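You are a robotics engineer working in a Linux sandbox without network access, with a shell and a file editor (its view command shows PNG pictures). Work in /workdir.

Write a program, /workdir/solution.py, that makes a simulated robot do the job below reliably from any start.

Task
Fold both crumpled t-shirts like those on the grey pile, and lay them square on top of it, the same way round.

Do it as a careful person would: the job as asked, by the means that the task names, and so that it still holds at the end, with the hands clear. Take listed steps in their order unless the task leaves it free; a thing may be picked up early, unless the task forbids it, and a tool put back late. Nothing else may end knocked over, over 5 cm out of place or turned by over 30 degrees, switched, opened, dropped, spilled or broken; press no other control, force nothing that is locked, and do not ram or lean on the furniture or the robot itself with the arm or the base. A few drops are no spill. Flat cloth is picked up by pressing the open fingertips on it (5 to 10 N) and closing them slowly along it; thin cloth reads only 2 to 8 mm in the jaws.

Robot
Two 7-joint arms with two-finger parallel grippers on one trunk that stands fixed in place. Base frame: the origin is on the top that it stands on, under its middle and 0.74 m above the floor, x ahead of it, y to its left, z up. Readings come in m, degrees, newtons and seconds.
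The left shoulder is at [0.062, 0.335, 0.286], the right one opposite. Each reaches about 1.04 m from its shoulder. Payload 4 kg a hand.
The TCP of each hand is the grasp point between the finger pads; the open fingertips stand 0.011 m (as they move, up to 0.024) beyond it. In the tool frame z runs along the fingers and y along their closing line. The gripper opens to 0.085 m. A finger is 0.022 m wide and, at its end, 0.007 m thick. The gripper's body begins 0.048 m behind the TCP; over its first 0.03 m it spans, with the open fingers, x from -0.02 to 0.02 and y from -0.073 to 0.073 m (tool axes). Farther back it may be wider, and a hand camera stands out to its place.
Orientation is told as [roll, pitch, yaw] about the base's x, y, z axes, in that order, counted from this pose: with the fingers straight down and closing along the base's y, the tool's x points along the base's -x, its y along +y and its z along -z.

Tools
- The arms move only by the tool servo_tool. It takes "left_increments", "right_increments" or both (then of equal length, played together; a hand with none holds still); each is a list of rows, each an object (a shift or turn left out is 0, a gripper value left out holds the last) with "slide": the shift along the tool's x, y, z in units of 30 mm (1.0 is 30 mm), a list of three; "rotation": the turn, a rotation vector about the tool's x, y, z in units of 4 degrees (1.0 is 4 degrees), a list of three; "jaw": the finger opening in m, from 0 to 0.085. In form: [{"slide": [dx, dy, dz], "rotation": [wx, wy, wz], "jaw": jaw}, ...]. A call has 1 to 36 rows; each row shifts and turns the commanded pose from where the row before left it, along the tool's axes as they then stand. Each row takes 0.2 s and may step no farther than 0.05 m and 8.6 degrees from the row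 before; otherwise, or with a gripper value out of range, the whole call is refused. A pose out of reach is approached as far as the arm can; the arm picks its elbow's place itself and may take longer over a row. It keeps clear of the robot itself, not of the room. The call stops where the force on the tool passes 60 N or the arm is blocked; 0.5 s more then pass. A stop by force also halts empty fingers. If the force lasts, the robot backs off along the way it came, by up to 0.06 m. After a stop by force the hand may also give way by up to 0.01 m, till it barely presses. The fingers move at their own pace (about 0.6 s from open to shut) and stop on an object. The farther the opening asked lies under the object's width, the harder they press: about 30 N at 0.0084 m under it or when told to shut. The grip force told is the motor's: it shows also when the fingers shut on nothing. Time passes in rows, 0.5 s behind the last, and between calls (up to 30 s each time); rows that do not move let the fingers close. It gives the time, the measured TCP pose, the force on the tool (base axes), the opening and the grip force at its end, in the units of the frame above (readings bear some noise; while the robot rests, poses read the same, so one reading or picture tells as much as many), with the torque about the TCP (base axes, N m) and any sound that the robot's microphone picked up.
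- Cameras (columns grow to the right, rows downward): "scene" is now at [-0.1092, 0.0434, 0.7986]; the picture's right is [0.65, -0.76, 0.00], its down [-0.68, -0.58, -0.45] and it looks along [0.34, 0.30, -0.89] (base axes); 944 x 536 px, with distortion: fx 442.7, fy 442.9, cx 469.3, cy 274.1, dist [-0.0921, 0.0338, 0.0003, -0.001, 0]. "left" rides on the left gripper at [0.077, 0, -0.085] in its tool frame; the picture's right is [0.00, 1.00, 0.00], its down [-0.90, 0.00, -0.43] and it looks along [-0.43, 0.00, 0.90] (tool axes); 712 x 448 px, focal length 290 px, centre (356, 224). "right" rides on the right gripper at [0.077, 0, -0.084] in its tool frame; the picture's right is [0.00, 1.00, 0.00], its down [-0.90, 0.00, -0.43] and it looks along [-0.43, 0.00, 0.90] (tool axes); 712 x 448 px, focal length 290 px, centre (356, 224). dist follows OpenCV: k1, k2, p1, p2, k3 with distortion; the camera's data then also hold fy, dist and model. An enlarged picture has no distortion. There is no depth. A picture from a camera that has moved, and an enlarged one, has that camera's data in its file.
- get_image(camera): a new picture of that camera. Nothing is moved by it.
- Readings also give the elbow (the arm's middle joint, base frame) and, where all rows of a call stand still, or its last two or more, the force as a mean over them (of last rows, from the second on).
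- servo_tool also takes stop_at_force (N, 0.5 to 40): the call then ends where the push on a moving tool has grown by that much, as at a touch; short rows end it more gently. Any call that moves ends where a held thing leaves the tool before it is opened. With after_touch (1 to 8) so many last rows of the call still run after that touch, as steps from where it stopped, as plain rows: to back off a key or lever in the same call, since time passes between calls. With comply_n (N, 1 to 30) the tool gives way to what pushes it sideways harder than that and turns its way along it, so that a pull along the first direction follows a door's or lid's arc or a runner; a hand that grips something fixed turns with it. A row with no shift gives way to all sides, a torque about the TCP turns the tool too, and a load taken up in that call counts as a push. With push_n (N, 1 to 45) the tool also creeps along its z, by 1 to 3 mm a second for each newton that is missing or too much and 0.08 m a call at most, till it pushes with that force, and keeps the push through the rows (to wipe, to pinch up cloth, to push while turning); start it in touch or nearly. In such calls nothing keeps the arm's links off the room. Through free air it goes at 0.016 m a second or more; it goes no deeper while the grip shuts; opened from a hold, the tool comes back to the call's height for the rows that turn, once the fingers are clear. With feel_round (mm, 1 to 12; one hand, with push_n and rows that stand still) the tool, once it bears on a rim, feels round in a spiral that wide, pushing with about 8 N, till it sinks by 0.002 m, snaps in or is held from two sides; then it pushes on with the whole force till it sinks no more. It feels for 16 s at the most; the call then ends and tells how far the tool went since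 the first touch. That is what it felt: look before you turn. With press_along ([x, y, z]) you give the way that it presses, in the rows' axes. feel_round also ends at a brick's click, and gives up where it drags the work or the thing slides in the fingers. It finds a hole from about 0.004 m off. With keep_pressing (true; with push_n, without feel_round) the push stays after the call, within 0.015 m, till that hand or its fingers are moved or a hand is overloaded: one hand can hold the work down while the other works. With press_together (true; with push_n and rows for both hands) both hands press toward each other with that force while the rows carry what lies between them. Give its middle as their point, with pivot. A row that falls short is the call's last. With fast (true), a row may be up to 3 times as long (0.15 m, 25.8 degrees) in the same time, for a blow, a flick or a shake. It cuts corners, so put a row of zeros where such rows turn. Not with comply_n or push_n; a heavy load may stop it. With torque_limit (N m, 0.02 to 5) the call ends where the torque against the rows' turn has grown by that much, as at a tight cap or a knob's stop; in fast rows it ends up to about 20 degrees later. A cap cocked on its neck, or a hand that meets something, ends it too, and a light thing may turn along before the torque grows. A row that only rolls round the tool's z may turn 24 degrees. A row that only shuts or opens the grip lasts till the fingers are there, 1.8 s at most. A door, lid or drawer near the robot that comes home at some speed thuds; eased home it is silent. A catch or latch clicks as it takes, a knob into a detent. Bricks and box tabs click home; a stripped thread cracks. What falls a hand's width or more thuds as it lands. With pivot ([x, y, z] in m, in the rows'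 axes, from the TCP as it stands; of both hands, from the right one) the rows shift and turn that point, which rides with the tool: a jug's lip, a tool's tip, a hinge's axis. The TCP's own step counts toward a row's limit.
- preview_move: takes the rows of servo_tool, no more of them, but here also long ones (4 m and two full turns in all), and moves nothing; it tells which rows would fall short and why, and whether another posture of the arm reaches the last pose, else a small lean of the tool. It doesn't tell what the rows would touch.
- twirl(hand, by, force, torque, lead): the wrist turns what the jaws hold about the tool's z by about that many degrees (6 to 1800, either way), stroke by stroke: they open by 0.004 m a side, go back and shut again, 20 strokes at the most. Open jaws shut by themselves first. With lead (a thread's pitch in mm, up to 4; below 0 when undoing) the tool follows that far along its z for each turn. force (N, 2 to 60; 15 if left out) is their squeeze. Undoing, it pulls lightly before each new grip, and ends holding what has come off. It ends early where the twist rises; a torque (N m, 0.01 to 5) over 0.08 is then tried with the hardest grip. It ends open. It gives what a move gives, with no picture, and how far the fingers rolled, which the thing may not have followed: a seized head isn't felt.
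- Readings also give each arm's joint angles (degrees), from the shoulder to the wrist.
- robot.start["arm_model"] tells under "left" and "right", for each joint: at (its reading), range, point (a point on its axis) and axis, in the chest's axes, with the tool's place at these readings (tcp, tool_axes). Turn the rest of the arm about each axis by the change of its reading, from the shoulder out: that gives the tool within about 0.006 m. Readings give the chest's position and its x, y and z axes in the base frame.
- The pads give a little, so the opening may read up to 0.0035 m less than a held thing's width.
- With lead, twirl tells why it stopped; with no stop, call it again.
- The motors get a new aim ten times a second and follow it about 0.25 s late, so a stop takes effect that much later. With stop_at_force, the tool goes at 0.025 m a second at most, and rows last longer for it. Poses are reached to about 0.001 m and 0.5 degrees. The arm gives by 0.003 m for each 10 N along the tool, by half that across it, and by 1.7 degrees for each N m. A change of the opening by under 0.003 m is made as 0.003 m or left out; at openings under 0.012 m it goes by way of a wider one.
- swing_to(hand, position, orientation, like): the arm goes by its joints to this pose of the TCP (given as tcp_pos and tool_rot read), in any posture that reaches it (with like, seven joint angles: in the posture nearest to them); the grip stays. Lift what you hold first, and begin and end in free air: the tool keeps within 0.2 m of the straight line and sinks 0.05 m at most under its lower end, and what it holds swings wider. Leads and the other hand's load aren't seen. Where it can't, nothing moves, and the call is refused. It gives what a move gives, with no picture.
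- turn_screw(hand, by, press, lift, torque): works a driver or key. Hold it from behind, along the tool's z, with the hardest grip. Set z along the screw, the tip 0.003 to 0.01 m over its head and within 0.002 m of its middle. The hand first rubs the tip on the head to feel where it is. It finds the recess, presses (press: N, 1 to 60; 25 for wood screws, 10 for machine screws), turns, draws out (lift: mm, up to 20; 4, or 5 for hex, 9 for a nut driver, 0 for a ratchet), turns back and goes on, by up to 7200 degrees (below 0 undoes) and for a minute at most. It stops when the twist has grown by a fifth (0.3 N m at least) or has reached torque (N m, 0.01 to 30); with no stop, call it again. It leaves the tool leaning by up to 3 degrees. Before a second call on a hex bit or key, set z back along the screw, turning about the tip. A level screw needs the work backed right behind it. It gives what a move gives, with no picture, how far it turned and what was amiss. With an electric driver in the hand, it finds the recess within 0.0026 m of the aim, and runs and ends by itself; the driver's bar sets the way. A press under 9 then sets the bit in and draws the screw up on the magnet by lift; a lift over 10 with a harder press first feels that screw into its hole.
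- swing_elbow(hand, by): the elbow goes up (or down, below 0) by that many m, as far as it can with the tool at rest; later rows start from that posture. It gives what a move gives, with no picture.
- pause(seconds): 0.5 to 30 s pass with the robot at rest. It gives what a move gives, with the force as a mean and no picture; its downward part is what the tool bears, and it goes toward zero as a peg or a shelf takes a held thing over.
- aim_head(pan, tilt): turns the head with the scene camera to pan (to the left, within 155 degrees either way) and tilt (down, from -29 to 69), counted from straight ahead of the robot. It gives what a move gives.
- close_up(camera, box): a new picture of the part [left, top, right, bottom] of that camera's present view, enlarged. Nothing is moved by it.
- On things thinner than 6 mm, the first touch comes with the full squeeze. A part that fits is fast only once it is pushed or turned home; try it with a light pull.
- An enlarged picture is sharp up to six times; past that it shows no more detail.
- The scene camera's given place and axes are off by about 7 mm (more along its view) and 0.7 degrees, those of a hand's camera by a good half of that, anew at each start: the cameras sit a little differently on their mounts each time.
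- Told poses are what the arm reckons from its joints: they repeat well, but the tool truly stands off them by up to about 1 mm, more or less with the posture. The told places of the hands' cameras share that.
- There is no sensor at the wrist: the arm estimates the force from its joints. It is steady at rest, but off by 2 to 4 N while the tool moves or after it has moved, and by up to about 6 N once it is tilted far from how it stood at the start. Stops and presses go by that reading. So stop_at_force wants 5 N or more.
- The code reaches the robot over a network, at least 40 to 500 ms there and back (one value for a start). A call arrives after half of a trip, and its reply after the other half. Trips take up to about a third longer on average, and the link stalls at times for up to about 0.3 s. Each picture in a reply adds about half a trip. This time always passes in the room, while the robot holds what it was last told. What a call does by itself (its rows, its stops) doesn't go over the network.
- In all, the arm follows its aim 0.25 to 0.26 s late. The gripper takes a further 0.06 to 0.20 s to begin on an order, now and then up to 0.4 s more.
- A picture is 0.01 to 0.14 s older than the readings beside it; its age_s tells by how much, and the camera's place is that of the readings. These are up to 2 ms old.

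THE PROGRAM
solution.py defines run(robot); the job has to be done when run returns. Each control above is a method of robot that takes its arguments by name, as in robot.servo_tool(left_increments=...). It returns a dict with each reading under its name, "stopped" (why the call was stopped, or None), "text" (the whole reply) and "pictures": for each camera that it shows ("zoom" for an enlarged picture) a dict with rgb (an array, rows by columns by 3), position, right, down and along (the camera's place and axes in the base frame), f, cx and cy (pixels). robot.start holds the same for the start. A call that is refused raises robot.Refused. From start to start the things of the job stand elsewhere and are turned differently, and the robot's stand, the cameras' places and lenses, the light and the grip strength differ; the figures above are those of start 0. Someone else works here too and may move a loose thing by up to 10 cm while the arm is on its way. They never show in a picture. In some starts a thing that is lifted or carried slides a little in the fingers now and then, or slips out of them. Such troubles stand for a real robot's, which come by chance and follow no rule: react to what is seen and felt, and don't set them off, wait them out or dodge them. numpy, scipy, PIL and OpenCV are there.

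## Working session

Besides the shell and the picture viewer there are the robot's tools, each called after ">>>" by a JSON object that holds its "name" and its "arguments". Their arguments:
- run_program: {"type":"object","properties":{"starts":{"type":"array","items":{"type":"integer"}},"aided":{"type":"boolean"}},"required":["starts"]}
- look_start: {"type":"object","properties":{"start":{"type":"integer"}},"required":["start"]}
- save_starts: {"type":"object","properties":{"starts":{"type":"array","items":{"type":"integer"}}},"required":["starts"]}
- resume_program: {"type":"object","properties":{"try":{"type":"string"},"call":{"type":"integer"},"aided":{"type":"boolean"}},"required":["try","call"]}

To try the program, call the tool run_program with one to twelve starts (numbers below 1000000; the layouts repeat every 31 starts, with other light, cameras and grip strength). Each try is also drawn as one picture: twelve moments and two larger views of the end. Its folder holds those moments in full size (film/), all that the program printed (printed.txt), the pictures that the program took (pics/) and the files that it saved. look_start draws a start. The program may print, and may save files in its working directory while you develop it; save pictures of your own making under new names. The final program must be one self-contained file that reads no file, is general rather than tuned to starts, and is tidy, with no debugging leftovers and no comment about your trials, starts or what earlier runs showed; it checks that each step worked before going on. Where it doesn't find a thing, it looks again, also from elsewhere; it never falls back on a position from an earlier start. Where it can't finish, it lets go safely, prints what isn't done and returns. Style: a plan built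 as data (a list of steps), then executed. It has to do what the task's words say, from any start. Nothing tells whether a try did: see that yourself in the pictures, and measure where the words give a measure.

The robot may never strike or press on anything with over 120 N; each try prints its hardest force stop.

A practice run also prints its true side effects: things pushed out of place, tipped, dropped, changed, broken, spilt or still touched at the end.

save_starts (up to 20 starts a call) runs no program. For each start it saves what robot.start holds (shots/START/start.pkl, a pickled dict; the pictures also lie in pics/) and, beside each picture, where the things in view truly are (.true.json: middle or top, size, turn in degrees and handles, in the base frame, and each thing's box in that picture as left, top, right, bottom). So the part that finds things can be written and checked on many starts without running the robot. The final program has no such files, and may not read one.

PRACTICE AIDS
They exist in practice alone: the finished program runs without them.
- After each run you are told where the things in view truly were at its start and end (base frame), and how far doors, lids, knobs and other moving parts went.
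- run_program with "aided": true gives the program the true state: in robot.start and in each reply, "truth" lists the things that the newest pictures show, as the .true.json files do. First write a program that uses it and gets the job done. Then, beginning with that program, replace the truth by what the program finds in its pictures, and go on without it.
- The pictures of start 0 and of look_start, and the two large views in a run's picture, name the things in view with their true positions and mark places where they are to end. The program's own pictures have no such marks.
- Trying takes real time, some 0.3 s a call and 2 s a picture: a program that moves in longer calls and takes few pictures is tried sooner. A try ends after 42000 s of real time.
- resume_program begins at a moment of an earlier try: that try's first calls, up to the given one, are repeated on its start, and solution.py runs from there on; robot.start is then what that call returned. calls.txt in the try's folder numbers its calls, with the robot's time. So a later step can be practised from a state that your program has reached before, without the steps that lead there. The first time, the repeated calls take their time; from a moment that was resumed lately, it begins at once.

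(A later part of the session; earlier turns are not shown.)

```bash
cd /workdir && cat src/10_arms.py
```

```text
import itertools
from dataclasses import dataclass, field, replace

import cv2
import numpy as np
from scipy import ndimage
from scipy.spatial import cKDTree
from scipy.spatial.transform import Rotation

HANDS = ("left", "right")
UP = np.array([0.0, 0.0, 1.0])


class Setback(Exception):
    """A step did not work out; the things have to be looked at again."""


def other(hand):
    return HANDS[1 - HANDS.index(hand)]


def norm(v):
    return np.linalg.norm(v, axis=-1)


def unit(v):
    return np.asarray(v, float) / (norm(v)[..., None] + 1e-12)


def heading(degrees):
    return np.stack([np.cos(np.radians(degrees)), np.sin(np.radians(degrees))], -1)


def bearing(v):
    v = np.asarray(v)
    return np.degrees(np.arctan2(v[..., 1], v[..., 0]))


def wrap(degrees, period=360.0):
    return (degrees + period / 2) % period - period / 2


def left_of(v):
    return np.stack([-v[..., 1], v[..., 0]], -1)


def at(xy, z):
    return np.array([xy[0], xy[1], z])


def excess(x):
    return np.maximum(x, 0.0)


def grid(low, high, step):
    return np.stack(np.meshgrid(*map(np.arange, low, high, (step, step))), -1).reshape(-1, 2)


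def first(item):
    return item[0]


# ------------------------------------------------------------------ arm geometry

FINGERS_DOWN = np.diag([-1.0, 1.0, -1.0])
SHOULDER = {"left": np.array([0.06, 0.33, 0.286]), "right": np.array([0.06, -0.33, 0.286])}
UPPER_ARM, FOREARM, WRIST_TO_TIP = 0.421, 0.314, 0.333
TCP_TO_TIP = 0.0235  # with the fingers nearly shut

# Balls that wrap the hand (tool axes, from the fingertips), the arm and the head's post.
HAND_BALLS = np.array([[0, 0, -0.015, 0.022], [0, -0.035, -0.08, 0.036], [0, 0.035, -0.08, 0.036],
                       [0.077, 0, -0.11, 0.022], [0, 0, -0.12, 0.045], [0.02, 0, -0.19, 0.063],
                       [0, 0, -0.265, 0.05], [0, 0, -0.333, 0.055]])
ARM_RADII = np.r_[HAND_BALLS[:, 3], 0.05, 0.05, 0.055, 0.075, 0.055, 0.05, 0.05, 0.07, 0.05, 0.05]
POST_BALLS = np.array([[0, 0, 0.03, 0.048], [0.03, 0, 0.1, 0.045], [-0.03, 0, 0.1, 0.05]]
                      + [[0.005 - 0.2 * z, 0, z, 0.035] for z in np.arange(0.17, 0.8, 0.07)]
                      + [[-0.12, 0, 0.82, 0.08]])
STAND_BALLS = np.array([[*SHOULDER[hand][:2], z, 0.05] for hand in HANDS for z in (0.02, 0.085, 0.15, 0.215, 0.28)])


def tool_axes(closing, lean):
    """Tool axes for a closing line's bearing and the wrist's lean (a level vector, degrees)."""
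    lean = np.asarray(lean, float)
    line = heading(np.broadcast_to(closing, lean.shape[:-1]))
    upright = np.zeros(lean.shape[:-1] + (3, 3))
    upright[..., :2, 0], upright[..., :2, 1], upright[..., 2, 2] = left_of(line), line, -1
    turn = np.concatenate([left_of(lean), np.zeros_like(lean[..., :1])], -1).reshape(-1, 3)
    return Rotation.from_rotvec(turn, degrees=True).as_matrix().reshape(upright.shape) @ upright


def posture(hand, tip, axes):
    """Elbow-up joint angles, the wrist's distance from the shoulder and the arm's balls."""
    shoulder = SHOULDER[hand]
    wrist = tip - WRIST_TO_TIP * axes[..., 2]
    span = wrist - shoulder
    reach, out = norm(span), unit(span * [1, 1, 0])
    bend = np.arccos(np.clip((reach ** 2 - UPPER_ARM ** 2 - FOREARM ** 2)
                             / (2 * UPPER_ARM * FOREARM), -0.99, 0.99))
    pitch = (np.arctan2(norm(span[..., :2]), span[..., 2])
             - np.arctan2(FOREARM * np.sin(bend), UPPER_ARM + FOREARM * np.cos(bend)))

    def pitched(angle):
        return out * np.sin(angle)[..., None] + UP * np.cos(angle)[..., None]

    elbow = shoulder + UPPER_ARM * pitched(pitch)
    forearm = np.stack([pitched(pitch + bend + np.pi / 2), np.cross(UP, out), pitched(pitch + bend)], -2)
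    m = forearm @ (axes * [-1, -1, 1])
    twist = np.arctan2(m[..., 1, 2], m[..., 0, 2])
    roll = np.arctan2(m[..., 1, 0] - m[..., 0, 1], m[..., 0, 0] + m[..., 1, 1]) - twist
    sign = 1 if hand == "left" else -1
    joints = np.degrees(np.stack([-sign * np.arctan2(out[..., 1], out[..., 0]), pitch, 0 * pitch, bend,
                                  sign * twist, np.arccos(np.clip(m[..., 2, 2], -1, 1)), sign * roll], -1))
    links = ([wrist + (elbow - wrist) * t for t in (0.25, 0.5, 0.75, 1)]
             + [elbow + (shoulder - elbow) * t for t in (0.25, 0.5, 0.75, 1)]
             + [0 * elbow + at(shoulder, z) for z in (0.16, 0.05)])
    balls = np.concatenate([tip[..., None, :] + HAND_BALLS[:, :3] @ np.swapaxes(axes, -1, -2),
                            np.stack(links, -2)], -2)
    return wrap(joints), reach, balls


def parked_pose(hand):
    """A pose out of the way, ahead of the shoulder."""
    return at(SHOULDER[hand][:2] + (0.44, 0), 0.3), tool_axes(-90, np.zeros(2))


def parked_balls(hand):
    return np.c_[posture(hand, *parked_pose(hand))[2], ARM_RADII]


def gaps(balls, radii, others, other_radii):
    """For each ball, its clearance from the nearest of the others."""
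    square = ((balls ** 2).sum(-1)[..., :, None] + (others ** 2).sum(-1)[..., None, :]
              - 2 * balls @ np.swapaxes(others, -1, -2))
    return (np.sqrt(excess(square)) - other_radii).min(-1) - radii


@dataclass
class Room:
    """What the arms keep clear of: walls as (outward normal, offset), and balls."""
    walls: list = field(default_factory=list)
    balls: np.ndarray = field(default_factory=lambda: np.zeros((0, 4)))

    def plus(self, balls):
        return Room(self.walls, np.vstack([self.balls, balls]))


def strain(hand, tip, axes, room):
    """How near a pose comes to the arm's limits (0 at ease, 1 at the limit), with its posture."""
    joints, reach, balls = posture(hand, tip, axes)
    fixed = np.vstack([POST_BALLS, STAND_BALLS, room.balls])
    limits = np.stack([(reach - 0.69) / 0.038, (0.285 - reach) / 0.03, (np.abs(joints[..., 0]) - 150) / 20,
                       -joints[..., 1] / 22, (np.abs(joints[..., 4]) - 60) / 60, (joints[..., 5] - 104) / 12,
                       (0.24 - norm(balls[..., 7, :2] - SHOULDER[hand][:2])) / 0.07,
                       (0.07 - balls[..., 3, 2]) / 0.025], -1)
    parts = [limits, (0.03 - gaps(balls[..., :13, :], ARM_RADII[:13], fixed[:, :3], fixed[:, 3])) / 0.03]
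    parts += [(0.05 - (offset - balls[..., :13, :2] @ outward - ARM_RADII[:13])) / 0.04
              for outward, offset in room.walls]
    return excess(np.concatenate(parts, -1)), joints, balls


@dataclass
class Key:
    """A place that the fingertips pass on their way."""
    tip: np.ndarray
    closing: float             # bearing of the line along which the fingers close
    level: float = 0.0         # how much it matters that both fingertips are at one height
    speed: float = 0.2         # of the move that leads here
    lean: np.ndarray = field(default_factory=lambda: np.zeros(2))
    firm: float = 0.0          # how much it matters that the lean stays as given
    arch: float = 0.0          # if given, by how much the two hands are to lean apart

    @property
    def axes(self):
        return tool_axes(self.closing, self.lean)

    def moved(self, shift, **changes):
        return replace(self, tip=self.tip + shift, **changes)

    def for_open_fingers(self):
        """The key that brings the lowest corner of the wide open fingertips to this one's height."""
        return self.moved(np.abs(self.axes[2]) @ (0.011, 0.046, -0.0125) * UP)


@dataclass
class Fit:
    """Paths of the hands with their cost and their worst strain."""
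    cost: float
    worst: float
    paths: dict

    @property
    def feasible(self):
        return self.worst <= 1


def with_midpoints(values, axis=0):
    values = np.moveaxis(np.asarray(values, float), axis, 0)
    dense = np.repeat(values, 2, 0)
    return np.moveaxis((dense[:-1] + dense[1:]) / 2, 0, axis)


def fit_leans(paths, room, rounds=12, guess=None):
    """Leans the hands along their paths so that the arms reach and stay apart; the guess is an earlier fit."""
    hands = list(paths)
    if len(hands) == 1:
        room = room.plus(parked_balls(other(hands[0])))
    tips, closing, wanted, level, firm, arch = (
        np.array([[getattr(key, name) for key in paths[h]] for h in hands], float)
        for name in ("tip", "closing", "lean", "level", "firm", "arch"))
    steps = norm(np.diff(tips, axis=1))[..., None]

    def residuals(leans):
        dense = with_midpoints(leans, 2)
        strains, arms, rolls = [], [], []
        for i, hand in enumerate(hands):
            axes = tool_axes(with_midpoints(closing[i]), dense[:, i])
            near, joints, balls = strain(hand, with_midpoints(tips[i]) + 0 * axes[..., 0], axes, room)
            strains += [near, excess(norm(dense[:, i]) - 50)[..., None] / 20]
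            arms.append(balls)
            rolls.append(np.abs(np.unwrap(joints[0, :, 6], period=360)).max())
        if len(hands) == 2:
            strains.append(excess(0.033 - gaps(arms[0], ARM_RADII, arms[1], ARM_RADII)) / 0.027)
        strains = np.concatenate(strains, -1)
        parts = [strains, (leans - wanted) * (1 / 50 + firm[..., None] / 3),
                 (leans * heading(closing)).sum(-1) * level / 5, np.diff(leans, axis=2) / (3 + 200 * steps)]
        apart = ((leans[:, 0] - leans[:, -1]) * unit(tips[0, :, :2] - tips[-1, :, :2])).sum(-1)
        parts.append((apart - arch[0]) * (arch[0] > 0) / 6)
        return np.hstack([p.reshape(len(leans), -1) for p in parts]), strains[0].max(), np.array(rolls)

    out = tips[..., :2] - np.array([SHOULDER[h][:2] for h in hands])[:, None]
    leans = wanted + unit(out) * (np.clip((0.45 - norm(out)) * 100, -30, 30) * (firm == 0))[..., None]
    if guess:
        leans = np.array([[key.lean for key in guess.paths[h]] for h in hands])
    probes = np.vstack([np.zeros(leans.size), 0.2 * np.eye(leans.size)]).reshape((-1,) + leans.shape)
    for _ in range(rounds):
        r = residuals(leans + probes)[0]
        step = -np.linalg.lstsq((r[1:] - r[0]).T / 0.2, r[0], rcond=None)[0].reshape(leans.shape)
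        tries = np.array([leans + np.clip(step, -20, 20) * s for s in (0, 0.1, 0.4, 1)])
        costs = (residuals(tries)[0] ** 2).sum(1)
        leans = tries[costs.argmin()]
        if costs.min() > 0.98 * costs[0]:
            break
    r, worst, rolls = residuals(leans[None])
    rolled = excess(rolls - 130) / 38
    fitted = {h: [replace(key, lean=lean) for key, lean in zip(paths[h], leans[i])] for i, h in enumerate(hands)}
    worst = max(worst, rolled.max())
    return Fit((r ** 2).sum() + (2 * rolled ** 2 + rolls / 1000 + 1000 * excess(rolled - 1)).sum()
               + 100 * excess(worst - 1) * (rounds > 0), worst, fitted)


def feasible_fits(ways, room, extra_cost=0.0):
    """Those ways (hand: keys) to make a move that the arms can follow, each hand its easier way round."""
    fits = []
    for paths in ways:
        flipped = [{hand: [replace(key, closing=key.closing + flip) for key in keys]
                    for (hand, keys), flip in zip(paths.items(), flips)}
                   for flips in itertools.product((0, 180), repeat=len(paths))]
        fit = None
        for rounds in (2, 10):
            option = min(flipped, key=lambda option: fit_leans(option, room, 0, fit).cost)
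            fit = fit_leans(option, room, rounds, fit)
        if fit.feasible:
            fits.append(replace(fit, cost=fit.cost + extra_cost))
    return sorted(fits, key=lambda fit: fit.cost)


def easiest(options, room, count=40):
    """The feasible fits of the cheapest options (cost, ways), the easiest first."""
    fits = []
    for cost, ways in sorted(options, key=first)[:count]:
        if cost == np.inf or len(fits) >= 3 and cost > fits[0].cost:
            break
        fits = sorted(fits + feasible_fits(ways, room, cost), key=lambda fit: fit.cost)
    return fits


# ------------------------------------------------------------------ moving

ROW_SECONDS, ROW_DEGREES, ROWS_PER_CALL = 0.2, 8.0, 36
THINNEST_GRIP, THICKEST_GRIP, LET_GO, WIDE_OPEN = 0.0007, 0.02, 0.026, 0.085


class Arms:
    """Moves the hands and keeps their commanded poses and the latest readings."""

    def __init__(self, robot):
        self.robot = robot
        self.readings = dict(robot.start)
        self.aim = {hand: self.measured(hand) for hand in HANDS}

    def call(self, control, **arguments):
        try:
            reply = getattr(self.robot, control)(**arguments)
        except self.robot.Refused as refusal:
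            raise Setback(f"the robot refused a move: {refusal}") from refusal
        self.readings.update(reply)
        return reply

    def measured(self, hand):
        axes = Rotation.from_euler("xyz", self.readings[hand + "_tool_rot"], degrees=True).as_matrix()
        axes = axes @ FINGERS_DOWN
        return self.readings[hand + "_tcp_pos"] + TCP_TO_TIP * axes[:, 2], axes

    def tip(self, hand):
        return self.aim[hand][0]

    def opening(self, hand):
        return self.readings[hand + "_width"]

    def holds(self, hand):
        return THINNEST_GRIP < self.opening(hand) < THICKEST_GRIP

    def key(self, hand):
        """The hand's commanded pose as a key."""
        tip, axes = self.aim[hand]
        lean = -unit(axes[:2, 2]) * np.degrees(np.arccos(min(-axes[2, 2], 1)))
        upright = tool_axes(90, lean).T @ axes
        return Key(tip, bearing(FINGERS_DOWN @ upright[:, 1]), lean=lean, firm=1)

    @staticmethod
    def rows(start, poses):
        """Rows of increments that lead from a pose through poses (fingertip, axes, opening or None)."""
        (tip, axes), rows = start, []
        for next_tip, next_axes, jaw in poses:
            shift = next_tip - tip - TCP_TO_TIP * (next_axes[:, 2] - axes[:, 2])
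            turn = Rotation.from_matrix(axes.T @ next_axes).as_rotvec(degrees=True)
            rows.append({"slide": (axes.T @ shift / 0.03).tolist(), "rotation": (turn / 4).tolist()})
            if jaw is not None:
                rows[-1]["jaw"] = float(jaw)
            tip, axes = next_tip, next_axes
        return rows

    def play(self, poses, **options):
        """Plays one pose a row for each hand given; raises Setback where the arms fall short."""
        for row in range(0, len(next(iter(poses.values()))), ROWS_PER_CALL):
            part = {h: p[row:row + ROWS_PER_CALL] for h, p in poses.items()}
            reply = self.call("servo_tool", **options,
                              **{h + "_increments": self.rows(self.aim[h], p) for h, p in part.items()})
            if reply["stopped"] or "out of reach" in reply["text"]:
                self.aim.update({h: self.measured(h) for h in part})
                raise Setback(reply["stopped"] or "a pose was out of reach")
            self.aim.update({h: p[-1][:2] for h, p in part.items()})

    def poses_along(self, paths):
        """Cuts the hands' paths of keys into poses a row apart."""
        poses = {hand: [(*self.aim[hand], None)] for hand in paths}
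        for keys in zip(*paths.values()):
            legs, count = {}, 1
            for hand, key in zip(paths, keys):
                tip, axes, _ = poses[hand][-1]
                turn = Rotation.from_matrix(axes.T @ key.axes).as_rotvec()
                legs[hand] = tip, axes, key.tip - tip, turn
                length = norm(key.tip - tip) + TCP_TO_TIP * norm(turn)
                count = max(count, length / (key.speed * ROW_SECONDS), np.degrees(norm(turn)) / ROW_DEGREES)
            for hand, (tip, axes, shift, turn) in legs.items():
                poses[hand] += [(tip + shift * t, axes @ Rotation.from_rotvec(turn * t).as_matrix(), None)
                                for t in np.linspace(0, 1, int(np.ceil(count)) + 1)[1:]]
        return {hand: p[1:] for hand, p in poses.items()}

    def follow(self, paths, **options):
        self.play(self.poses_along(paths), **options)

    def can_follow(self, paths):
        rows = {h + "_increments": self.rows(self.aim[h], [(k.tip, k.axes, None) for k in keys])
                for h, keys in paths.items()}
        return "fall short" not in self.call("preview_move", **rows)["text"]

    def swing(self, hand, tip, axes):
        """Takes an empty hand through free air to a pose, elbow up; tells whether it got there."""
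        orientation = Rotation.from_matrix(axes @ FINGERS_DOWN).as_euler("xyz", degrees=True)
        try:
            reply = self.call("swing_to", hand=hand, position=(tip - TCP_TO_TIP * axes[:, 2]).tolist(),
                              orientation=orientation.tolist(), like=posture(hand, tip, axes)[0].tolist())
        except Setback:
            return False
        arrived = not reply["stopped"] and norm(self.measured(hand)[0] - tip) < 0.004
        self.aim[hand] = (tip, axes) if arrived else self.measured(hand)
        return arrived

    def raise_elbow(self, hand):
        """Brings back an elbow that has drifted sideways on a long way."""
        if abs(self.readings[hand + "_joint angles"][2]) > 30:
            self.swing(hand, *self.aim[hand])

    def set_jaws(self, hands, opening):
        if any(abs(self.opening(hand) - opening) > 0.003 for hand in hands):
            self.play({hand: [(*self.aim[hand], opening)] for hand in hands})

    def park(self, hand):
        """Takes a hand out of the way, after the other one where that blocks it."""
        def parked(hand):
            tip, axes = parked_pose(hand)
            return norm(self.tip(hand) - tip) < 0.005 or self.swing(hand, tip, axes)

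        return parked(hand) or parked(other(hand)) and parked(hand)

    def go_to_start(self, fits, opening):
        """Takes the hands to the start of the first fit that the robot can follow; gives its paths."""
        for fit in fits[:4]:
            for hand in HANDS:
                self.park(hand)
            self.set_jaws(fit.paths, opening)
            starts = [(hand, keys[0].tip, keys[0].axes) for hand, keys in fit.paths.items()]
            blocked = [start for start in starts if not self.swing(*start)]
            if all(self.swing(*start) for start in blocked) and self.can_follow(fit.paths):
                return fit.paths
        raise Setback("the arms find no way to make the move")

    def touch_down(self, hand, depth):
        """Lowers a hand till it meets something."""
        try:
            self.follow({hand: [self.key(hand).moved(-depth * UP, speed=0.012)]}, stop_at_force=5)
        except Setback:
            return
        raise Setback("the fingers met nothing")

    def pinch(self, keys, opening):
        """Presses the open fingertips on the cloth and closes them slowly along it; tells whether all hold it."""
        self.follow({hand: [key.moved(0.03 * UP)] for hand, key in keys.items()})
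        rows = [(0.015, 1), (0.006, 1), (0, 1), (0.0002, 1), (0.0004, 0.75), (0.0006, 0.5), (0.0008, 0.3),
                (0.001, 0), (0.0012, 0), (0.0014, 0), (0.0016, 0), (0.004, 0), (0.012, 0), (0.025, 0)]
        self.play({hand: [(key.tip + UP * (rise + 0.011 * abs(key.axes[2, 0])), key.axes, opening * share)
                          for rise, share in rows] for hand, key in keys.items()})
        return all(self.holds(hand) for hand in keys)

    def release(self, keys, cloth, sweep=0.012):
        """Opens the fingers a little and draws them along their closing line, away from the cloth's middle."""
        rows = [(0.0003, 0), (0.0006, 0), (0.001, 0), (0.0015, 0.3), (0.002, 0.6), (0.015, 1), (0.05, 1)]
        poses = {}
        for hand, key in keys.items():
            line = heading(key.closing)
            away = line * np.copysign(sweep, line @ (key.tip[:2] - cloth))
            poses[hand] = [(key.tip + at(away * share, rise), key.axes, LET_GO) for rise, share in rows]
        self.play(poses)
```

```bash
cd /workdir && cat src/30_moves.py src/40_places.py
```

```text
# ------------------------------------------------------------------ paths for the hands

PRESSED, HOVER, HAUL_HEIGHT, TRAIL_LENGTH = -0.0015, 0.16, 0.6, 0.5
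HUB = np.array([0.38, 0.0])
HEM_BITE, HEM_INSET = 0.013, 0.026


def with_hover(keys):
    """Adds the places in free air from which a path begins and at which it ends."""
    before, after = (key.moved(HOVER * UP, level=0, firm=0, speed=0.2) for key in (keys[0], keys[-1]))
    return [before] + keys + [after]


def clear_of_arms(point):
    """The point, moved outward as far as two hands need to pass the nearer arm's stand."""
    base = min((SHOULDER[hand][:2] for hand in HANDS), key=lambda base: norm(point - base))
    return base + unit(point - base) * max(norm(point - base), 0.22)


def pair_ways(grips, closings, stages):
    """Ways for two hands to take cloth at two points and carry it through stages.

    A stage is (middle of the grips, how far they have turned or None for a turn at ease, height, speed).
    """
    middle, half, line = np.mean(grips, 0), norm(grips[1] - grips[0]) / 2, bearing(grips[1] - grips[0])
    for hands, at_ease in ((("right", "left"), 90), (("left", "right"), -90)):
        between = (wrap(line - at_ease) + wrap(line + stages[-1][1] - at_ease)) / 4
        poses = [np.array([*place, at_ease + (between if turn is None else wrap(line + turn - at_ease)), z, speed])
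                 for place, turn, z, speed in [(middle, 0, PRESSED, 0.2)] + stages]
        if max(abs(pose[2] - at_ease) for pose in poses) > 125:
            continue
        dense = poses[:1]
        for start, end in zip(poses, poses[1:]):
            count = int(abs(end[2] - start[2]) // 30) + 1
            dense += [np.r_[clear_of_arms(pose[:2]), pose[2:4], end[4]]
                      for pose in np.linspace(start, end, count + 1)[1:-1]] + [end]
        yield {hand: with_hover([Key(at((x, y) + side * half * heading(turn), z), closing + turn - dense[0][2],
                                     1.0 if i == 0 else 0.3 * (z < 0.02), speed)
                                 for i, (x, y, turn, z, speed) in enumerate(dense)])
               for hand, side, closing in zip(hands, (-1, 1), closings)}


def lay_ways(held, grips, goal, descent, splay):
    """Lifts cloth by its edge (frame 'held') till it hangs free, and trails it out into 'goal'.

    The descent is rows of (distance before the end, height, speed); the closing lines point inward by the splay.
    """
    middle, top = np.mean(grips, 0), descent[0][1]
    stages = [(0.6 * middle + 0.4 * HUB, 0, 0.22, 0.25), (HUB, None, top, 0.25)]
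    stages += [(goal.place(held.local(middle) + (before, 0)), goal.collar - held.collar, z, speed)
               for before, z, speed in descent]
    return pair_ways(grips, held.collar - splay * np.sign(held.local(grips)[:, 1]), stages)


def hem_ways(held, half, goal):
    """Hangs a shirt by the corners of its hem and lays it flat."""
    descent = [(0.425, 0.478, 0.22), (0.425, 0.438, 0.04), (0.355, 0.378, 0.15), (0.107, 0.11, 0.22),
               (0.027, 0.03, 0.15), (0, 0.008, 0.1)]
    return lay_ways(held, held.place(mirrored([(HEM_BITE, half - HEM_INSET)])), goal, descent, 90)


def hanging_length(grips):
    """How far a shirt can hang below two points on its shoulders or sleeves."""
    return np.interp(norm(grips[1] - grips[0]), (0.28, 0.39, 0.47), (0.39, 0.34, 0.29))


def ends_ways(held, grips, goal, spare):
    """Hangs a shirt by two ends and drags what hangs lowest out straight, the more gently the more room is spare."""
    length, before = hanging_length(grips), np.clip(spare + 0.04, 0, 0.1)
    landing = before + 1.3 * length - 0.11
    descent = [(landing + 0.05, length + 0.08, 0.22), (landing, length + 0.03, 0.1), (before, 0.11, 0.22),
               (0, 0.008, 0.15)]
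    return [paths for splay in (0, 90) for paths in lay_ways(held, grips, goal, descent, splay)]


def tuck_ways(grips, outward, twist, height=0.14):
    """Lifts a shirt along a fold line till its side hangs, and lays it back over that side."""
    stages = [(np.mean(grips, 0) - outward * inward, 0, z, speed) for inward, z, speed in (
        (0.35 * height, 0.7 * height, 0.15), (height, height + 0.015, 0.15), (0.93 * height, 0.78 * height, 0.12),
        (0.53 * height, 0.32 * height, 0.12), (0.03, 0.025, 0.1), (0.002, 0.013, 0.06))]
    return pair_ways(grips, [bearing(outward) + twist] * 2, stages)


def stack_ways(body, pile, top, shy):
    """Lifts a tucked shirt across its middle and lays it, doubled, on the pile with the hem half under.

    The hands lean apart, which arches the fold and keeps the hanging sides from spreading.
    Where room is short, they stay shy of the pile's collar end by that much.
    """
    grips, drop = body.place(mirrored([(WAIST, WAIST_SPREAD)])), LENGTH - WAIST - 0.02
    stages = [(grips.mean(0), 0, 0.12, 0.15), (grips.mean(0), 0, top + drop + 0.06, 0.2)]
    for before, z, speed in ((drop + 0.02, drop + 0.06, 0.15), (drop + 0.02, drop + 0.02, 0.05),
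                             (drop - 0.02, drop - 0.035, 0.12), (0.06, 0.045, 0.12), (0, 0.02, 0.06)):
        along = before - FOLD_BEHIND_MIDDLE - shy * (0.4 + 0.6 * before / drop)
        stages.append((pile.place((along, 0)), pile.collar - body.collar, top + z, speed))
    for paths in pair_ways(grips, [body.collar] * 2, stages):
        yield {hand: [key.moved(0.006 * (i > 1) * unit(key.tip - paths[other(hand)][i].tip), arch=44)
                      for i, key in enumerate(keys)] for hand, keys in paths.items()}


def haul_route(hand, start, trail, berth):
    """Points from start to a trail's far end, as high as the arm is at ease, round the front of its stand."""
    base, end = SHOULDER[hand][:2], trail.place((TRAIL_LENGTH + 0.08, 0))
    arc = np.linspace(bearing(start - base), bearing(end - base), 5)
    corners = [start, *(base + berth * heading(arc[1:-1])), end] if np.ptp(arc) > 110 else [start, end]
    points = np.vstack([start] + [np.linspace(a, b, int(norm(b - a) // 0.16) + 2)[1:]
                                  for a, b in zip(corners, corners[1:])]) - base
    radii = np.maximum(norm(points), berth)
    return np.c_[base + unit(points) * radii[:, None],
                 np.interp(radii, (0.2, 0.31, 0.55, 0.8), (0.3, HAUL_HEIGHT, HAUL_HEIGHT, 0.38))]


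def trail_keys(hand, start, route, trail):
    """From a key on, lifts cloth till it hangs free, lands its low end and trails the rest out."""
    base = SHOULDER[hand][:2]
    tips = [at((start.tip + route[0]) / 2, max(0.25, start.tip[2])), *route, at(route[-1], min(0.52, route[-1, 2])),
            at(trail.place((0.1, 0)), 0.06), at(trail.origin, 0.012)]
    return [Key(tip, start.closing + 0.7 * (bearing(tip[:2] - base) - bearing(start.tip[:2] - base)),
                0.3 * (tip[2] < 0.02), 0.24) for tip in tips]


def haul_ways(hand, grip, closing, route, trail):
    start = Key(grip + PRESSED * UP, closing, 1.0)
    yield {hand: with_hover([start] + trail_keys(hand, start, route, trail))}


def tow_ways(start, end, top):
    """Rests the open fingertips on the pile and slides it along."""
    for hand in HANDS:
        out = (start + end) / 2 - SHOULDER[hand][:2]
        for lean in (-48, -42, -36, -30, -15, 0, 15, 30):
            keys = [Key(at(spot, top), bearing(out) - 90, speed=0.06, lean=lean * unit(out), firm=3)
                    for spot in (start, end)]
            yield {hand: with_hover(keys)}


def push_ways(start, end, inward, height, level):
    """Pushes the pile on its side with the open fingertips, the hand leaning away from it."""
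    keys = [Key(at(spot, height), bearing(inward) + 90, level, 0.08, -30 * inward, 0.2)
            for spot in (start - 0.05 * inward, *np.linspace(start, end, 3), end - 0.05 * inward)]
    return ({hand: with_hover(keys)} for hand in HANDS)


# ------------------------------------------------------------------ where things go on the table

STANDS, STAND_RADIUS = np.array([[0, 0], SHOULDER["left"][:2], SHOULDER["right"][:2]]), 0.048
BETWEEN_HANDS = np.array([0.3, 0.0])
FLAT_SHIRT = filled(PATTERN)
TUCKED_SHIRT = filled(mirrored([(0.035, FOLD_AT_HEM), (0.35, FOLD_AT_SHOULDER)]))
TRAIL = filled(mirrored([(0, 0.02), (0.15, 0.1), (0.35, 0.1), (TRAIL_LENGTH, 0.05)]))


def stand_clearance(points):
    return norm(points[:, None] - STANDS).min() - STAND_RADIUS


def shortfall(clearance, wanted, least):
    """The cost of a clearance: nothing where it is as wanted, 4 at the least that will do."""
    return np.inf if clearance < least else (2 * excess(wanted - clearance) / (wanted - least)) ** 2


class Site:
    """The table with what lies on it, to tell where else there is room."""

    def __init__(self, table, things=(), reserved=()):
        """Things are (footprint, height); reserved are footprints that are to stay free."""
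        footprints = [footprint for footprint, _ in things]
        self.table, self.room = table, Room(table.walls)
        self.things = cKDTree(np.vstack(footprints)) if things else None
        self.taken = cKDTree(np.vstack([*footprints, *reserved])) if things else None
        for thing in things:
            self.room = self.room.plus(balls_round(*thing))

    def crowding(self, points, overhang=0.0, berth=0.008, resting=None):
        """The cost of laying something on those points, by the robot's stands, the things and the table's edges.

        Where only a part of it has to rest on the table, 'resting' gives the points of that part.
        """
        cost = (shortfall(self.table.margin(points if resting is None else resting).min(), 0.03, -overhang)
                + shortfall(stand_clearance(points), 0.04, berth))
        if self.taken and cost < np.inf:
            cost += shortfall(self.taken.query(points)[0].min(), 0.07, 0.02)
        return cost

    def hauls(self, hand, grip, trails):
        """Routes to the trails as (cost, route, trail): cloth should hang over the table and brush nothing."""
        for (cost, trail), berth in itertools.product(trails[:200], (0.21, 0.31)):
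            route = haul_route(hand, grip, trail, berth)
            below = route[1:, :2]
            cost += (shortfall(self.table.margin(below).min(), 0.06, -0.1) + shortfall(norm(below).min(), 0.2, 0.08)
                     + shortfall(-norm(np.vstack([below, trail.origin]) - SHOULDER[hand][:2]).max(), -0.6, -0.9)
                     + shortfall(-norm(grip - SHOULDER[hand][:2]), -0.65, -0.95)
                     + shortfall(self.table.margin([below[-1], trail.origin]).min(), 0.15, 0.085)
                     + shortfall(route[:, 2].max(), HAUL_HEIGHT, 0.45) + shortfall(route[-1, 2], 0.52, 0.36))
            if self.things and (self.things.query(below)[0] < 0.08)[route[1:, 2] < HAUL_HEIGHT - 0.02].any():
                cost += 30
            yield cost, route, trail


def balls_round(footprint, height):
    """Balls that wrap a low thing."""
    middle = footprint.mean(0)
    rim = footprint[((footprint - middle) @ heading(np.arange(0, 360, 45)).T).argmax(0)]
    return np.c_[rim - 0.06 * unit(rim - middle), np.tile((height - 0.05, 0.05), (len(rim), 1))]


def tuck_fits(body, side, grips, site):
    for twist, margin, cost in ((0, 0.014, 0), (90, 0.002, 12)):
        if site.table.margin(grips).min() > margin:
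            if fits := feasible_fits(tuck_ways(grips, side * body.across, twist), site.room, cost):
                return fits
    return []


def stack_fits(body, pile, top, table, shyest=0.024):
    for shy in np.arange(0, shyest + 0.001, 0.012):
        if fits := feasible_fits(stack_ways(body, pile, top, shy), Room(table.walls), 1000 * shy):
            return fits
    return []


def ease(fits):
    """The cost of the best of some fits, more where the cloth has to lie just so for it."""
    return min((fit.cost + 40 * excess(fit.worst - 0.7) for fit in fits), default=np.inf)


def work_poses(site, collars):
    """Poses in which both hands can lay a shirt flat and tuck its sides, as (cost, cost of laying it so, frame)."""
    def cramped(body):
        tucked = body.place(TUCKED_SHIRT)
        return (site.crowding(body.place(FLAT_SHIRT), 0.2, -0.02) + (norm(tucked.mean(0) - HUB) / 0.2) ** 2
                + shortfall(site.table.margin(tucked).min(), 0.05, 0.004)
                + shortfall(stand_clearance(tucked), 0.13, 0.07))

    xs = np.arange(0.2, 0.42, 0.005)
    bodies = [min((Frame((x, y) - LENGTH / 2 * heading(collar), collar) for x in xs), key=cramped)
              for collar, y in itertools.product(collars, np.arange(-0.24, 0.25, 0.03))]
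    for body in sorted(bodies, key=lambda body: cramped(body) + collars[body.collar])[:60]:
        cost = cramped(body)
        for side in (-1, 1):
            grips = body.place([(0.035, side * FOLD_AT_HEM), (0.35, side * FOLD_AT_SHOULDER)])
            cost += cost < np.inf and ease(tuck_fits(body, side, grips, site)) / 2
        if cost < np.inf and (fits := feasible_fits(hem_ways(body, HALF_BODY, body), site.room)):
            yield cost, ease(fits) / 2, body


def stacking_place(table, home, shape, top):
    """Where the pile is to stand for both hands to reach it, and the poses of a flat shirt that go with that."""
    site, (front, along) = Site(table), table.normals[:2]

    def stacking(body, pile):
        return ease(stack_fits(body, pile, top, table, 0.012))

    def at_hub(collar):
        return Frame(HUB - WAIST * heading(collar), collar)

    turning = {collar: stacking(at_hub(collar), Frame(HUB + 0.35 * along, home.collar)) for collar in range(0, 360, 15)}
    easy = min(turning, key=turning.get)
    farthest = min(HUB @ along + 0.55, home.origin @ along + 0.05)
    piles = [Frame(front * (table.offsets[0] - inside) + along * (farthest - nearer), home.collar)
             for inside in (0.095, 0.05, 0.07, 0.13, 0.18) for nearer in np.arange(0, 0.2, 0.025)]
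    poses = list(work_poses(Site(table, [(piles[0].place(shape), top)]), turning))
    options = []
    for pile in [home] + piles:
        outline = cKDTree(pile.place(shape))
        beside = [(cost + shortfall(outline.query(body.place(FLAT_SHIRT))[0].min(), 0.09, 0.025), lay, body)
                  for cost, lay, body in poses]
        beside = sorted((pose for pose in beside if pose[0] < np.inf),
                        key=lambda pose: pose[0] + pose[1] + turning[pose[2].collar])
        cost = site.crowding(pile.place(shape), 0.07) + 4 * (pile is not home) + 5 * norm(pile.origin - home.origin)
        if beside and cost < np.inf:
            costs = ([cost + lay for cost, lay, _ in beside] + [25] * 3)[:4]
            options.append((cost + (costs[0] + np.mean(costs) + stacking(at_hub(easy), pile)) / 2, pile, beside[:10]))
    for _, pile, beside in sorted(options, key=first)[:8]:
        beside = [(cost + stacking(body, pile) / 2, body) for cost, _, body in beside]
        least = min(map(first, beside))
        if least < np.inf:
            return pile, [(cost - least, body) for cost, body in beside if cost < np.inf]
    raise Setback("there is no room to fold a shirt within reach of both hands")


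def unfolding_poses(site, length):
    """Where to trail out a shirt that hangs by two ends: (cost, frame on the held line, room spare at its far end)."""
    near, whole = (filled(mirrored([(0, 0.215), (0.06, 0.215), (0.1, HALF_BODY), (end, HALF_BODY)]))
                   for end in (0.14, length + 0.015))

    def spare(goal):
        return site.table.run_from(goal.place(mirrored([(0, HALF_BODY)])), goal.along, 0.025) - length

    def cramped(goal):
        return (site.crowding(goal.place(whole), resting=goal.place(near)) + 40 * excess(0.02 - spare(goal))
                + shortfall(goal.origin[0], 0.16, 0.07) + (norm(goal.place((length / 2, 0)) - HUB) / 0.2) ** 2)

    for collar in range(-120, 121, 15):
        goals = [Frame(middle - length / 2 * heading(collar), collar)
                 for middle in grid((0.17, -0.26), (0.42, 0.3), 0.0125)]
        costs, origins = np.array([cramped(goal) for goal in goals]), np.array([goal.origin for goal in goals])
        for _ in range(3):
            cost, goal = costs.min(), goals[costs.argmin()]
            costs[norm(origins - goal.origin) < 0.03] = np.inf
            yield cost, goal, spare(goal)


def trail_poses(site, middles, step, preference):
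    """Where a shirt can be trailed out, as (cost, frame from the hand's end on), the best first."""
    poses = []
    for middle, collar in itertools.product(middles, range(0, 360, step)):
        frame = Frame(middle - TRAIL_LENGTH / 2 * heading(collar), collar)
        poses.append((site.crowding(frame.place(TRAIL), 0.01, -0.02) + preference(middle, collar), frame))
    return sorted((pose for pose in poses if pose[0] < np.inf), key=first)


def trails_between_hands(site):
    def preference(middle, collar):
        return (norm(middle - BETWEEN_HANDS) / 0.15) ** 2 + (wrap(collar - 90, 180) / 35) ** 2

    return trail_poses(site, grid((0.17, -0.24), (0.4, 0.25), 0.04), 15, preference)


def trails_aside(site, start):
    def preference(middle, _):
        return ((norm(middle - STANDS[1:]).min() - 0.42) / 0.1) ** 2 + 2 * norm(middle - start)

    middles = grid((-0.4, -0.96), (0.8, 1), 0.06)
    return trail_poses(site, middles[np.abs(middles[:, 1]) > 0.45], 45, preference)


def next_stop(pile, goal, shape, table, longest):
    """The next place of the pile on its way to a goal, going round the front of the robot's stands."""
    way = goal - pile.origin
    stop = pile.origin + way / np.ceil(norm(way) / longest)
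    outline = pile.place(shape) - pile.origin
    least = min(0.02, stand_clearance(outline + pile.origin), stand_clearance(outline + goal)) - 0.002

    def clear(start, end):
        return all(stand_clearance(outline + spot) >= least for spot in np.linspace(start, end, 30))

    for out in np.arange(0, 0.2, 0.005):
        spot = stop + out * table.normals[0]
        if clear(pile.origin, spot) and clear(spot, goal) and table.margin(spot) > 0.045:
            return spot
    raise Setback("there is no free way for the pile")
```

```bash
cd /workdir && cat src/20_sight.py src/35_eyes.py
```

```text
# ------------------------------------------------------------------ pictures

TABLE_SIZE = np.array([0.8, 1.6])


def robot_balls(arms, but=None):
    """Balls (x, y, z, radius) that wrap the robot as it stands, but for one hand."""
    balls = [POST_BALLS[:-2] * [1, 1, 1, 0.9], STAND_BALLS]
    for hand in HANDS:
        tip, axes = arms.measured(hand)
        elbow = np.array(arms.readings[hand + "_elbow"])
        links = np.vstack([np.linspace(SHOULDER[hand], elbow, 14),
                           np.linspace(elbow, tip - WRIST_TO_TIP * axes[:, 2], 10)])
        balls.append(np.c_[links, np.full(len(links), 0.07)])
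        if hand != but:
            balls.append(np.c_[tip + HAND_BALLS[:, :3] @ axes.T, np.full(len(HAND_BALLS), 0.075)])
    return np.vstack(balls)


class View:
    """A picture with its camera, and the part of it that the robot leaves free."""

    def __init__(self, picture, camera, arms, table=None, offset=(0, 0, 0)):
        self.rgb, self.table = np.ascontiguousarray(picture["rgb"]), table
        self.axes = np.array([picture[name] for name in ("right", "down", "along")])
        self.place = picture["position"] + offset @ self.axes
        self.lens = np.array([[picture["f"], 0, picture["cx"]],
                              [0, picture.get("fy", picture["f"]), picture["cy"]], [0, 0, 1]])
        self.distortion = np.array(picture.get("dist", np.zeros(5)), float)
        self.free = np.ones(self.rgb.shape[:2], np.uint8)
        rows, columns = np.indices(self.free.shape)
        rays = self.rays(np.stack([columns, rows], -1)[2::4, 2::4])
        balls = robot_balls(arms, but=camera)
        offsets = balls[:, :3] - self.place
        hidden = (rays @ offsets.T > np.sqrt(excess(norm(offsets) ** 2 - balls[:, 3] ** 2))).any(-1)
        self.free[hidden[rows // 4, columns // 4]] = 0
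        if camera in HANDS:
            across, down = (columns - picture["cx"]) / picture["f"], (rows - picture["cy"]) / picture["f"]
            gap = arms.opening(camera) * 4 - 0.05
            self.free[(down > 0.16 + 0.5 * excess(np.abs(across) - 0.55)) & (np.abs(across) > gap)] = 0
            self.free[down > 0.58] = 0

    def rays(self, pixels):
        flat = cv2.undistortPoints(np.float64(pixels).reshape(-1, 1, 2), self.lens, self.distortion)[:, 0]
        return unit(np.c_[flat, np.ones(len(flat))] @ self.axes).reshape(np.shape(pixels)[:-1] + (3,))

    def chart(self, centre, half, cell, z=0.0, covered=None):
        """The level plane at height z as seen from straight above; 'covered' tells where cloth is expected."""
        steps = np.arange(-half, half, cell)
        places = np.stack(np.meshgrid(steps, steps), -1) + centre
        local = (np.dstack([places, np.full(places.shape[:2], z)]) - self.place) @ self.axes.T
        flat = local[..., :2] / np.maximum(local[..., 2:], 1e-3)
        square = np.minimum((flat ** 2).sum(-1, keepdims=True), 4)
        flat = flat * (1 + self.distortion[0] * square + self.distortion[1] * square ** 2)
        pixels = np.float32(flat * self.lens.diagonal()[:2] + self.lens[:2, 2])
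        rgb = cv2.remap(self.rgb, pixels, None, cv2.INTER_LINEAR, borderMode=cv2.BORDER_REPLICATE)
        seen = cv2.remap(self.free, pixels, None, cv2.INTER_NEAREST) > 0
        bare = seen & (self.table.margin(places) > 0) if self.table else seen
        return Chart(places, rgb, seen, bare & ~covered(places) if covered else bare)


class Chart:
    """A map of colours, told as lightness and tint against the bare table."""

    def __init__(self, places, rgb, seen, bare):
        self.places, self.seen = places, seen
        self.corner, self.cell = places[0, 0], places[0, 1, 0] - places[0, 0, 0]
        tone = np.log(cv2.GaussianBlur(np.float32(rgb), (0, 0), 0.8) + 8)
        if bare.any():
            known = tone[bare]
            tone -= np.median(known[known.sum(1) >= np.percentile(known.sum(1), 70)], axis=0)
        self.light, self.tint = tone.mean(-1), tone[..., ::2] - tone[..., 1:2]
        self.stripe = seen & (self.tint[..., 1] < -0.36) & (self.light > -0.9)

    def fill_from(self, chart):
        """Takes over from another chart of the same places what this one has not seen."""
        gap = ~self.seen
        for name in ("light", "tint", "stripe", "seen"):
            getattr(self, name)[gap] = getattr(chart, name)[gap]

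    def cells(self, points):
        return (np.asarray(points) - self.corner) / self.cell

    def sample(self, image, points):
        return ndimage.map_coordinates(np.float32(image), np.moveaxis(self.cells(points), -1, 0)[::-1],
                                       order=1, mode="nearest")

    def cloth(self, tint):
        """Where cloth of that tint shows; grey cloth where the tint is None."""
        dark = self.seen & (self.light < -0.38)
        if tint is None:
            return dark & (norm(self.tint) < 0.3) & (self.tint[..., 1] - self.tint[..., 0] > 0.06)
        return dark & (self.tint @ unit(tint) > np.maximum(0.42 * norm(tint), 0.85 * norm(self.tint)))

    def patches(self, mask, least=0.008):
        """The connected patches of a mask with their holes filled, the largest first."""
        labels, _ = ndimage.label(ndimage.binary_fill_holes(ndimage.binary_opening(mask)))
        areas = np.bincount(labels.ravel())[1:] * self.cell ** 2
        return [labels == i + 1 for i in np.argsort(-areas) if areas[i] > least]

    def outline(self, patch, step=0.004):
        """Evenly spaced points round a patch, anticlockwise."""
        ring = max(cv2.findContours(np.uint8(patch), cv2.RETR_EXTERNAL, cv2.CHAIN_APPROX_NONE)[0], key=len)
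        ring = ndimage.gaussian_filter1d(np.float64(ring[::-1, 0]), 1, axis=0, mode="wrap")
        return resampled(self.corner + ring * self.cell, step)


def resampled(ring, step):
    ring = np.vstack([ring, ring[:1]])
    along = np.r_[0, np.cumsum(norm(np.diff(ring, axis=0)))]
    return np.stack([np.interp(np.arange(0, along[-1], step), along, ring[:, i]) for i in (0, 1)], -1)


@dataclass
class Table:
    """The top's four edges as outward normals and offsets, the one that the robot faces first."""
    normals: np.ndarray
    offsets: np.ndarray

    def margin(self, points):
        """How far points lie within the edges."""
        return (self.offsets - np.asarray(points) @ self.normals.T).min(-1)

    def run_from(self, points, direction, margin):
        """How far all the points can go in a direction and keep that margin."""
        gaps = self.offsets - margin - points @ self.normals.T
        return (gaps / np.maximum(self.normals @ direction, 1e-3)).min()

    def refine(self, chart):
        """Corrects the front edge by a closer view of it."""
        near = [(np.array(middle) @ self.normals[0], length) for angle, length, *middle in straight_edges(chart)
                if abs(wrap(angle - bearing(self.normals[0]))) < 3]
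        near = [(offset, length) for offset, length in near if abs(offset - self.offsets[0]) < 0.04]
        if near:
            self.offsets[0] = max(near, key=lambda edge: edge[1])[0]

    @property
    def walls(self):
        """Planes that the arms stay behind: a wall may stand at any edge but the front one."""
        return [(normal, max(offset + 0.03, (STAND_BALLS[:, :2] @ normal).max() + 0.14))
                for normal, offset in zip(self.normals[1:], self.offsets[1:])]


def straight_edges(chart):
    """Sharp straight edges where the bare top ends, as (outward bearing, length in sight, x, y)."""
    lines = cv2.createLineSegmentDetector().detect(np.uint8(np.clip(220 + 300 * chart.light, 0, 255)))[0]
    for ends in [] if lines is None else chart.corner + lines.reshape(-1, 2, 2) * chart.cell:
        if norm(ends[1] - ends[0]) > 0.1:
            outward = left_of(unit(ends[1] - ends[0]))
            outward *= np.sign(outward @ ends[0])
            inside, outside = (np.linspace(*ends, 40) + side * 0.008 * outward for side in (-1, 1))
            inner, outer = chart.sample(chart.light, [inside, outside])
            sharp = (inner > -0.42) & (inner - outer > 0.06) & (chart.sample(chart.seen, outside) > 0.5)
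            if (length := norm(ends[1] - ends[0]) * sharp.mean()) > 0.1:
                yield bearing(outward), length, *ends.mean(0)


def find_table(charts):
    """Fits the top's rectangle round the robot to the straight edges in sight."""
    segments = np.array([edge for chart in charts for edge in straight_edges(chart)]).reshape(-1, 4)
    if len(segments) < 3:
        raise Setback("the table's edges are not in sight")
    angles, lengths, middles = segments[:, 0], segments[:, 1], segments[:, 2:]
    apart = wrap(angles - angles[:, None], 90)
    votes = (np.abs(apart) < 2.5) * lengths ** 2
    best = votes.sum(1).argmax()
    square = angles[best] + np.average(apart[best], weights=votes[best])
    near = grid((0.1, 0.1), TABLE_SIZE - 0.1, 0.005)
    offsets, fits = np.c_[near, TABLE_SIZE - near], []
    for front in wrap(np.array([square, square + 90]), 180):
        normals = heading(front + np.arange(4) * 90)
        sides = (heading(angles) @ normals.T).argmax(1)
        support = np.zeros(offsets.shape)
        for side, length, reaches in zip(sides, lengths * (votes[best] > 0), middles @ normals.T):
            support[:, side] += (length * np.exp(-((reaches[side] - offsets[:, side]) / 0.025) ** 2)
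                                 * (reaches < offsets + 0.04).all(1))
        scores = np.sqrt(support).sum(1)
        fits.append((scores.max(), Table(normals, offsets[scores.argmax()].copy())))
    return max(fits, key=first)[1]


def find_things(chart, table):
    """The garments on the table: (tint, or None for the grey pile; middle; area in sight)."""
    on_table = table.margin(chart.places) > 0
    coloured = chart.seen & (chart.light < -0.5) & (norm(chart.tint) > 0.28) & (chart.tint[..., 1] > -0.2)
    things = [(np.median(chart.tint[patch], axis=0), patch) for patch in chart.patches(coloured & on_table, 0.004)]
    things += [(None, patch) for patch in chart.patches(chart.cloth(None) & on_table, 0.006)]
    return [(tint, chart.places[patch].mean(0), patch.sum() * chart.cell ** 2) for tint, patch in things]


# ------------------------------------------------------------------ looking

CAMERA_ON_HAND = np.array([0.077, 0, -0.108])
# Turns the hand so that what it pointed at lies in the middle of what the fingers leave free of the picture.
AIM_CAMERA = Rotation.from_euler("y", 10.4, degrees=True).as_matrix()
ROLLS = np.arange(0, 360, 20)


@dataclass(eq=False)
class Garment:
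    """A shirt or the pile, as last seen and handled."""
    name: str
    tint: np.ndarray
    middle: np.ndarray
    height: float
    footprint: np.ndarray = None
    let_go_at: np.ndarray = None
    doubted_at: np.ndarray = None     # where it lay when it last seemed to have been moved
    pile_under_print: Frame = None    # where the pile stands, counted from this garment's print on its top
    moves: list = field(default_factory=list)
    tucked: list = field(default_factory=list)
    misses: int = 0


class Eyes:
    """Finds the table and the garments with the head's and the hands' cameras."""

    def __init__(self, arms):
        self.arms, self.table = arms, None
        self.offsets = {camera: np.zeros(3) for camera in ("scene", *HANDS)}  # from their told places

    def view(self, camera):
        picture = self.arms.call("get_image", camera=camera)["pictures"][camera]
        return View(picture, camera, self.arms, self.table, self.offsets[camera])

    def sweep_head(self):
        for pan in (120, -120, -50, 50, 0):
            self.arms.call("aim_head", pan=pan, tilt=69 if abs(pan) > 90 else 62)
            yield self.view("scene").chart((0, 0), 1.5, 0.005)

    def sweep_hands(self, spots):
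        for spot in spots:
            if self.table.margin(spot) > 0:
                yield self.look_down(at(spot, 0), 0.6).chart(spot, 0.7, 0.005)

    def look_round(self):
        """Looks with the head, then with the hands where the arms hide the table; gives what each look shows."""
        for sweep in (self.sweep_head(), self.sweep_hands([(0.25, 0.62), (0.25, -0.62), (0.55, 0.35)]),
                      self.sweep_hands([(0.25, 0), (-0.15, 0.65), (-0.15, -0.65), (0.65, 0.65)]), self.sweep_head()):
            charts = list(sweep)
            self.table = self.table or find_table(charts)
            yield sorted((thing for chart in charts for thing in find_things(chart, self.table)),
                         key=lambda thing: -thing[2])

    def gazes(self, hand, target, distance):
        """A hand's poses with its camera aimed down at the target, by lean and roll: costs, fingertips, axes."""
        leans = np.vstack([np.zeros((1, 2))] + [tilt * heading(np.arange(0, 360, 30)) for tilt in (8, 16, 26, 38)])
        leans = np.repeat(leans[:, None], len(ROLLS), 1)
        gaze = tool_axes(ROLLS, leans)
        axes = gaze @ AIM_CAMERA
        tips = target - distance * gaze[..., 2] - axes @ CAMERA_ON_HAND
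        near, joints, _ = strain(hand, tips, axes, Room(self.table.walls, parked_balls(other(hand))))
        return 3 * (near ** 2).sum(-1) + (norm(leans) / 12) ** 2 + (joints[..., 6] / 120) ** 4, tips, axes

    def view_from(self, hand, tip, axes):
        """The view from a hand's camera in that pose, if the arm gets there."""
        self.arms.park(other(hand))
        self.arms.set_jaws([hand], WIDE_OPEN)
        if self.arms.swing(hand, tip, axes) or self.arms.park(hand) and self.arms.swing(hand, tip, axes):
            return self.view(hand)
        return None

    def look_down(self, target, distance):
        """A view from a hand's camera, as nearly from straight above the target as an arm can get."""
        options = []
        for hand in HANDS:
            costs, tips, axes = self.gazes(hand, target, distance)
            options += [(costs[i], hand, tips[i], axes[i]) for i in sorted(np.ndindex(costs.shape), key=costs.item)[:3]]
        views = (self.view_from(*pose) for _, *pose in sorted(options, key=first))
        return next(filter(None, views), None) or self.view("scene")

    def calibrate(self, hand, garment):
        """Finds how far a hand's camera sits off: rolled half round, it has to see a garment at the same place."""
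        costs, tips, axes = self.gazes(hand, at(garment.middle, 0), 0.52)
        half = len(ROLLS) // 2
        lean, roll = np.unravel_index((costs + np.roll(costs, half, 1)).argmin(), costs.shape)
        middles = []
        for i in (roll, roll - half, roll):
            view = self.view_from(hand, tips[lean, i], axes[lean, i])
            sighting = view and self.find_in(view.chart(garment.middle, 0.3, 0.002), garment)
            if sighting is None:
                return
            middles.append(sighting.middle)
        if norm(middles[2] - middles[0]) > 0.003:
            raise Setback(f"{garment.name} has been moved")
        self.offsets[hand] += view.axes @ at(middles[1] - middles[2], 0) / 2

    def find_in(self, chart, garment):
        cloth = np.uint8(chart.cloth(garment.tint) & (self.table.margin(chart.places) > -0.03))
        cloth = cv2.morphologyEx(cloth, cv2.MORPH_OPEN, np.ones((3, 3)))
        cloth = cv2.morphologyEx(cloth, cv2.MORPH_CLOSE, cv2.getStructuringElement(cv2.MORPH_ELLIPSE, (11, 11)))
        return next((Sighting(chart, patch, self.table) for patch in chart.patches(cloth)), None)

    def sight_from_above(self, garment, distance):
        """Looks down at a garment, and once more toward any part of it that is out of sight."""
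        view = self.look_down(at(garment.middle, 0), distance)
        self.table.refine(view.chart(garment.middle, 0.5, 0.004))
        chart = view.chart(garment.middle, 0.5, 0.002, garment.height)
        sighting = self.find_in(chart, garment)
        if sighting is not None and sighting.hidden.sum() > 3:
            toward = (sighting.middle + 2 * sighting.outline[sighting.hidden].mean(0)) / 3
            view = self.look_down(at(toward, 0), distance)
            chart.fill_from(view.chart(garment.middle, 0.5, 0.002, garment.height))
            sighting = self.find_in(chart, garment)
        return sighting

    def sight(self, garment, distance=0.6):
        """How a garment lies now; where it is no longer at its place, it is looked for all round."""
        sighting, rounds = self.sight_from_above(garment, distance), self.look_round()
        while sighting is None:
            things = next(rounds, None)
            if things is None:
                raise Setback(f"{garment.name} is nowhere to be seen")
            for _, garment.middle, _ in [thing for thing in things if same_colour(thing[0], garment.tint)][:2]:
                sighting = sighting or self.sight_from_above(garment, distance)
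        garment.middle, garment.footprint = sighting.middle, filled(sighting.outline)
        return sighting

    def hangs_over_edge(self, garment, held):
        """Whether the head's camera sees a garment that trails from the line held reach the table's edge."""
        chart = self.view("scene").chart(garment.middle, 0.5, 0.004)
        table = replace(self.table, offsets=self.table.offsets.copy())
        table.refine(chart)
        chart.seen[:] = True  # cloth that shows close beside the arms counts too
        cloth = chart.places[ndimage.binary_opening(chart.cloth(garment.tint))]
        return ((np.abs(table.margin(cloth)) < 0.014) & (held.local(cloth)[:, 0] > 0.15)).any()

    def still_there(self, hand, garment, sighting):
        """Whether the cloth under a hovering hand lies as it was sighted."""
        below = self.arms.tip(hand)[:2]
        chart = self.view(hand).chart(below, 0.45, 0.003, garment.height, sighting.covers)
        before, now = sighting.covers(chart.places), chart.cloth(garment.tint)
        gone = ndimage.binary_erosion(before & ~now & chart.seen, iterations=5) & ~sighting.on_print(chart.places)
        come = ndimage.binary_erosion(now & ~before, iterations=8)
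        return not (gone | come)[(norm(chart.places - below) < 0.1) & (self.table.margin(chart.places) > 0)].any()


def same_colour(tint, other_tint):
    if tint is None or other_tint is None:
        return tint is other_tint
    return unit(tint) @ unit(other_tint) > 0.7
```

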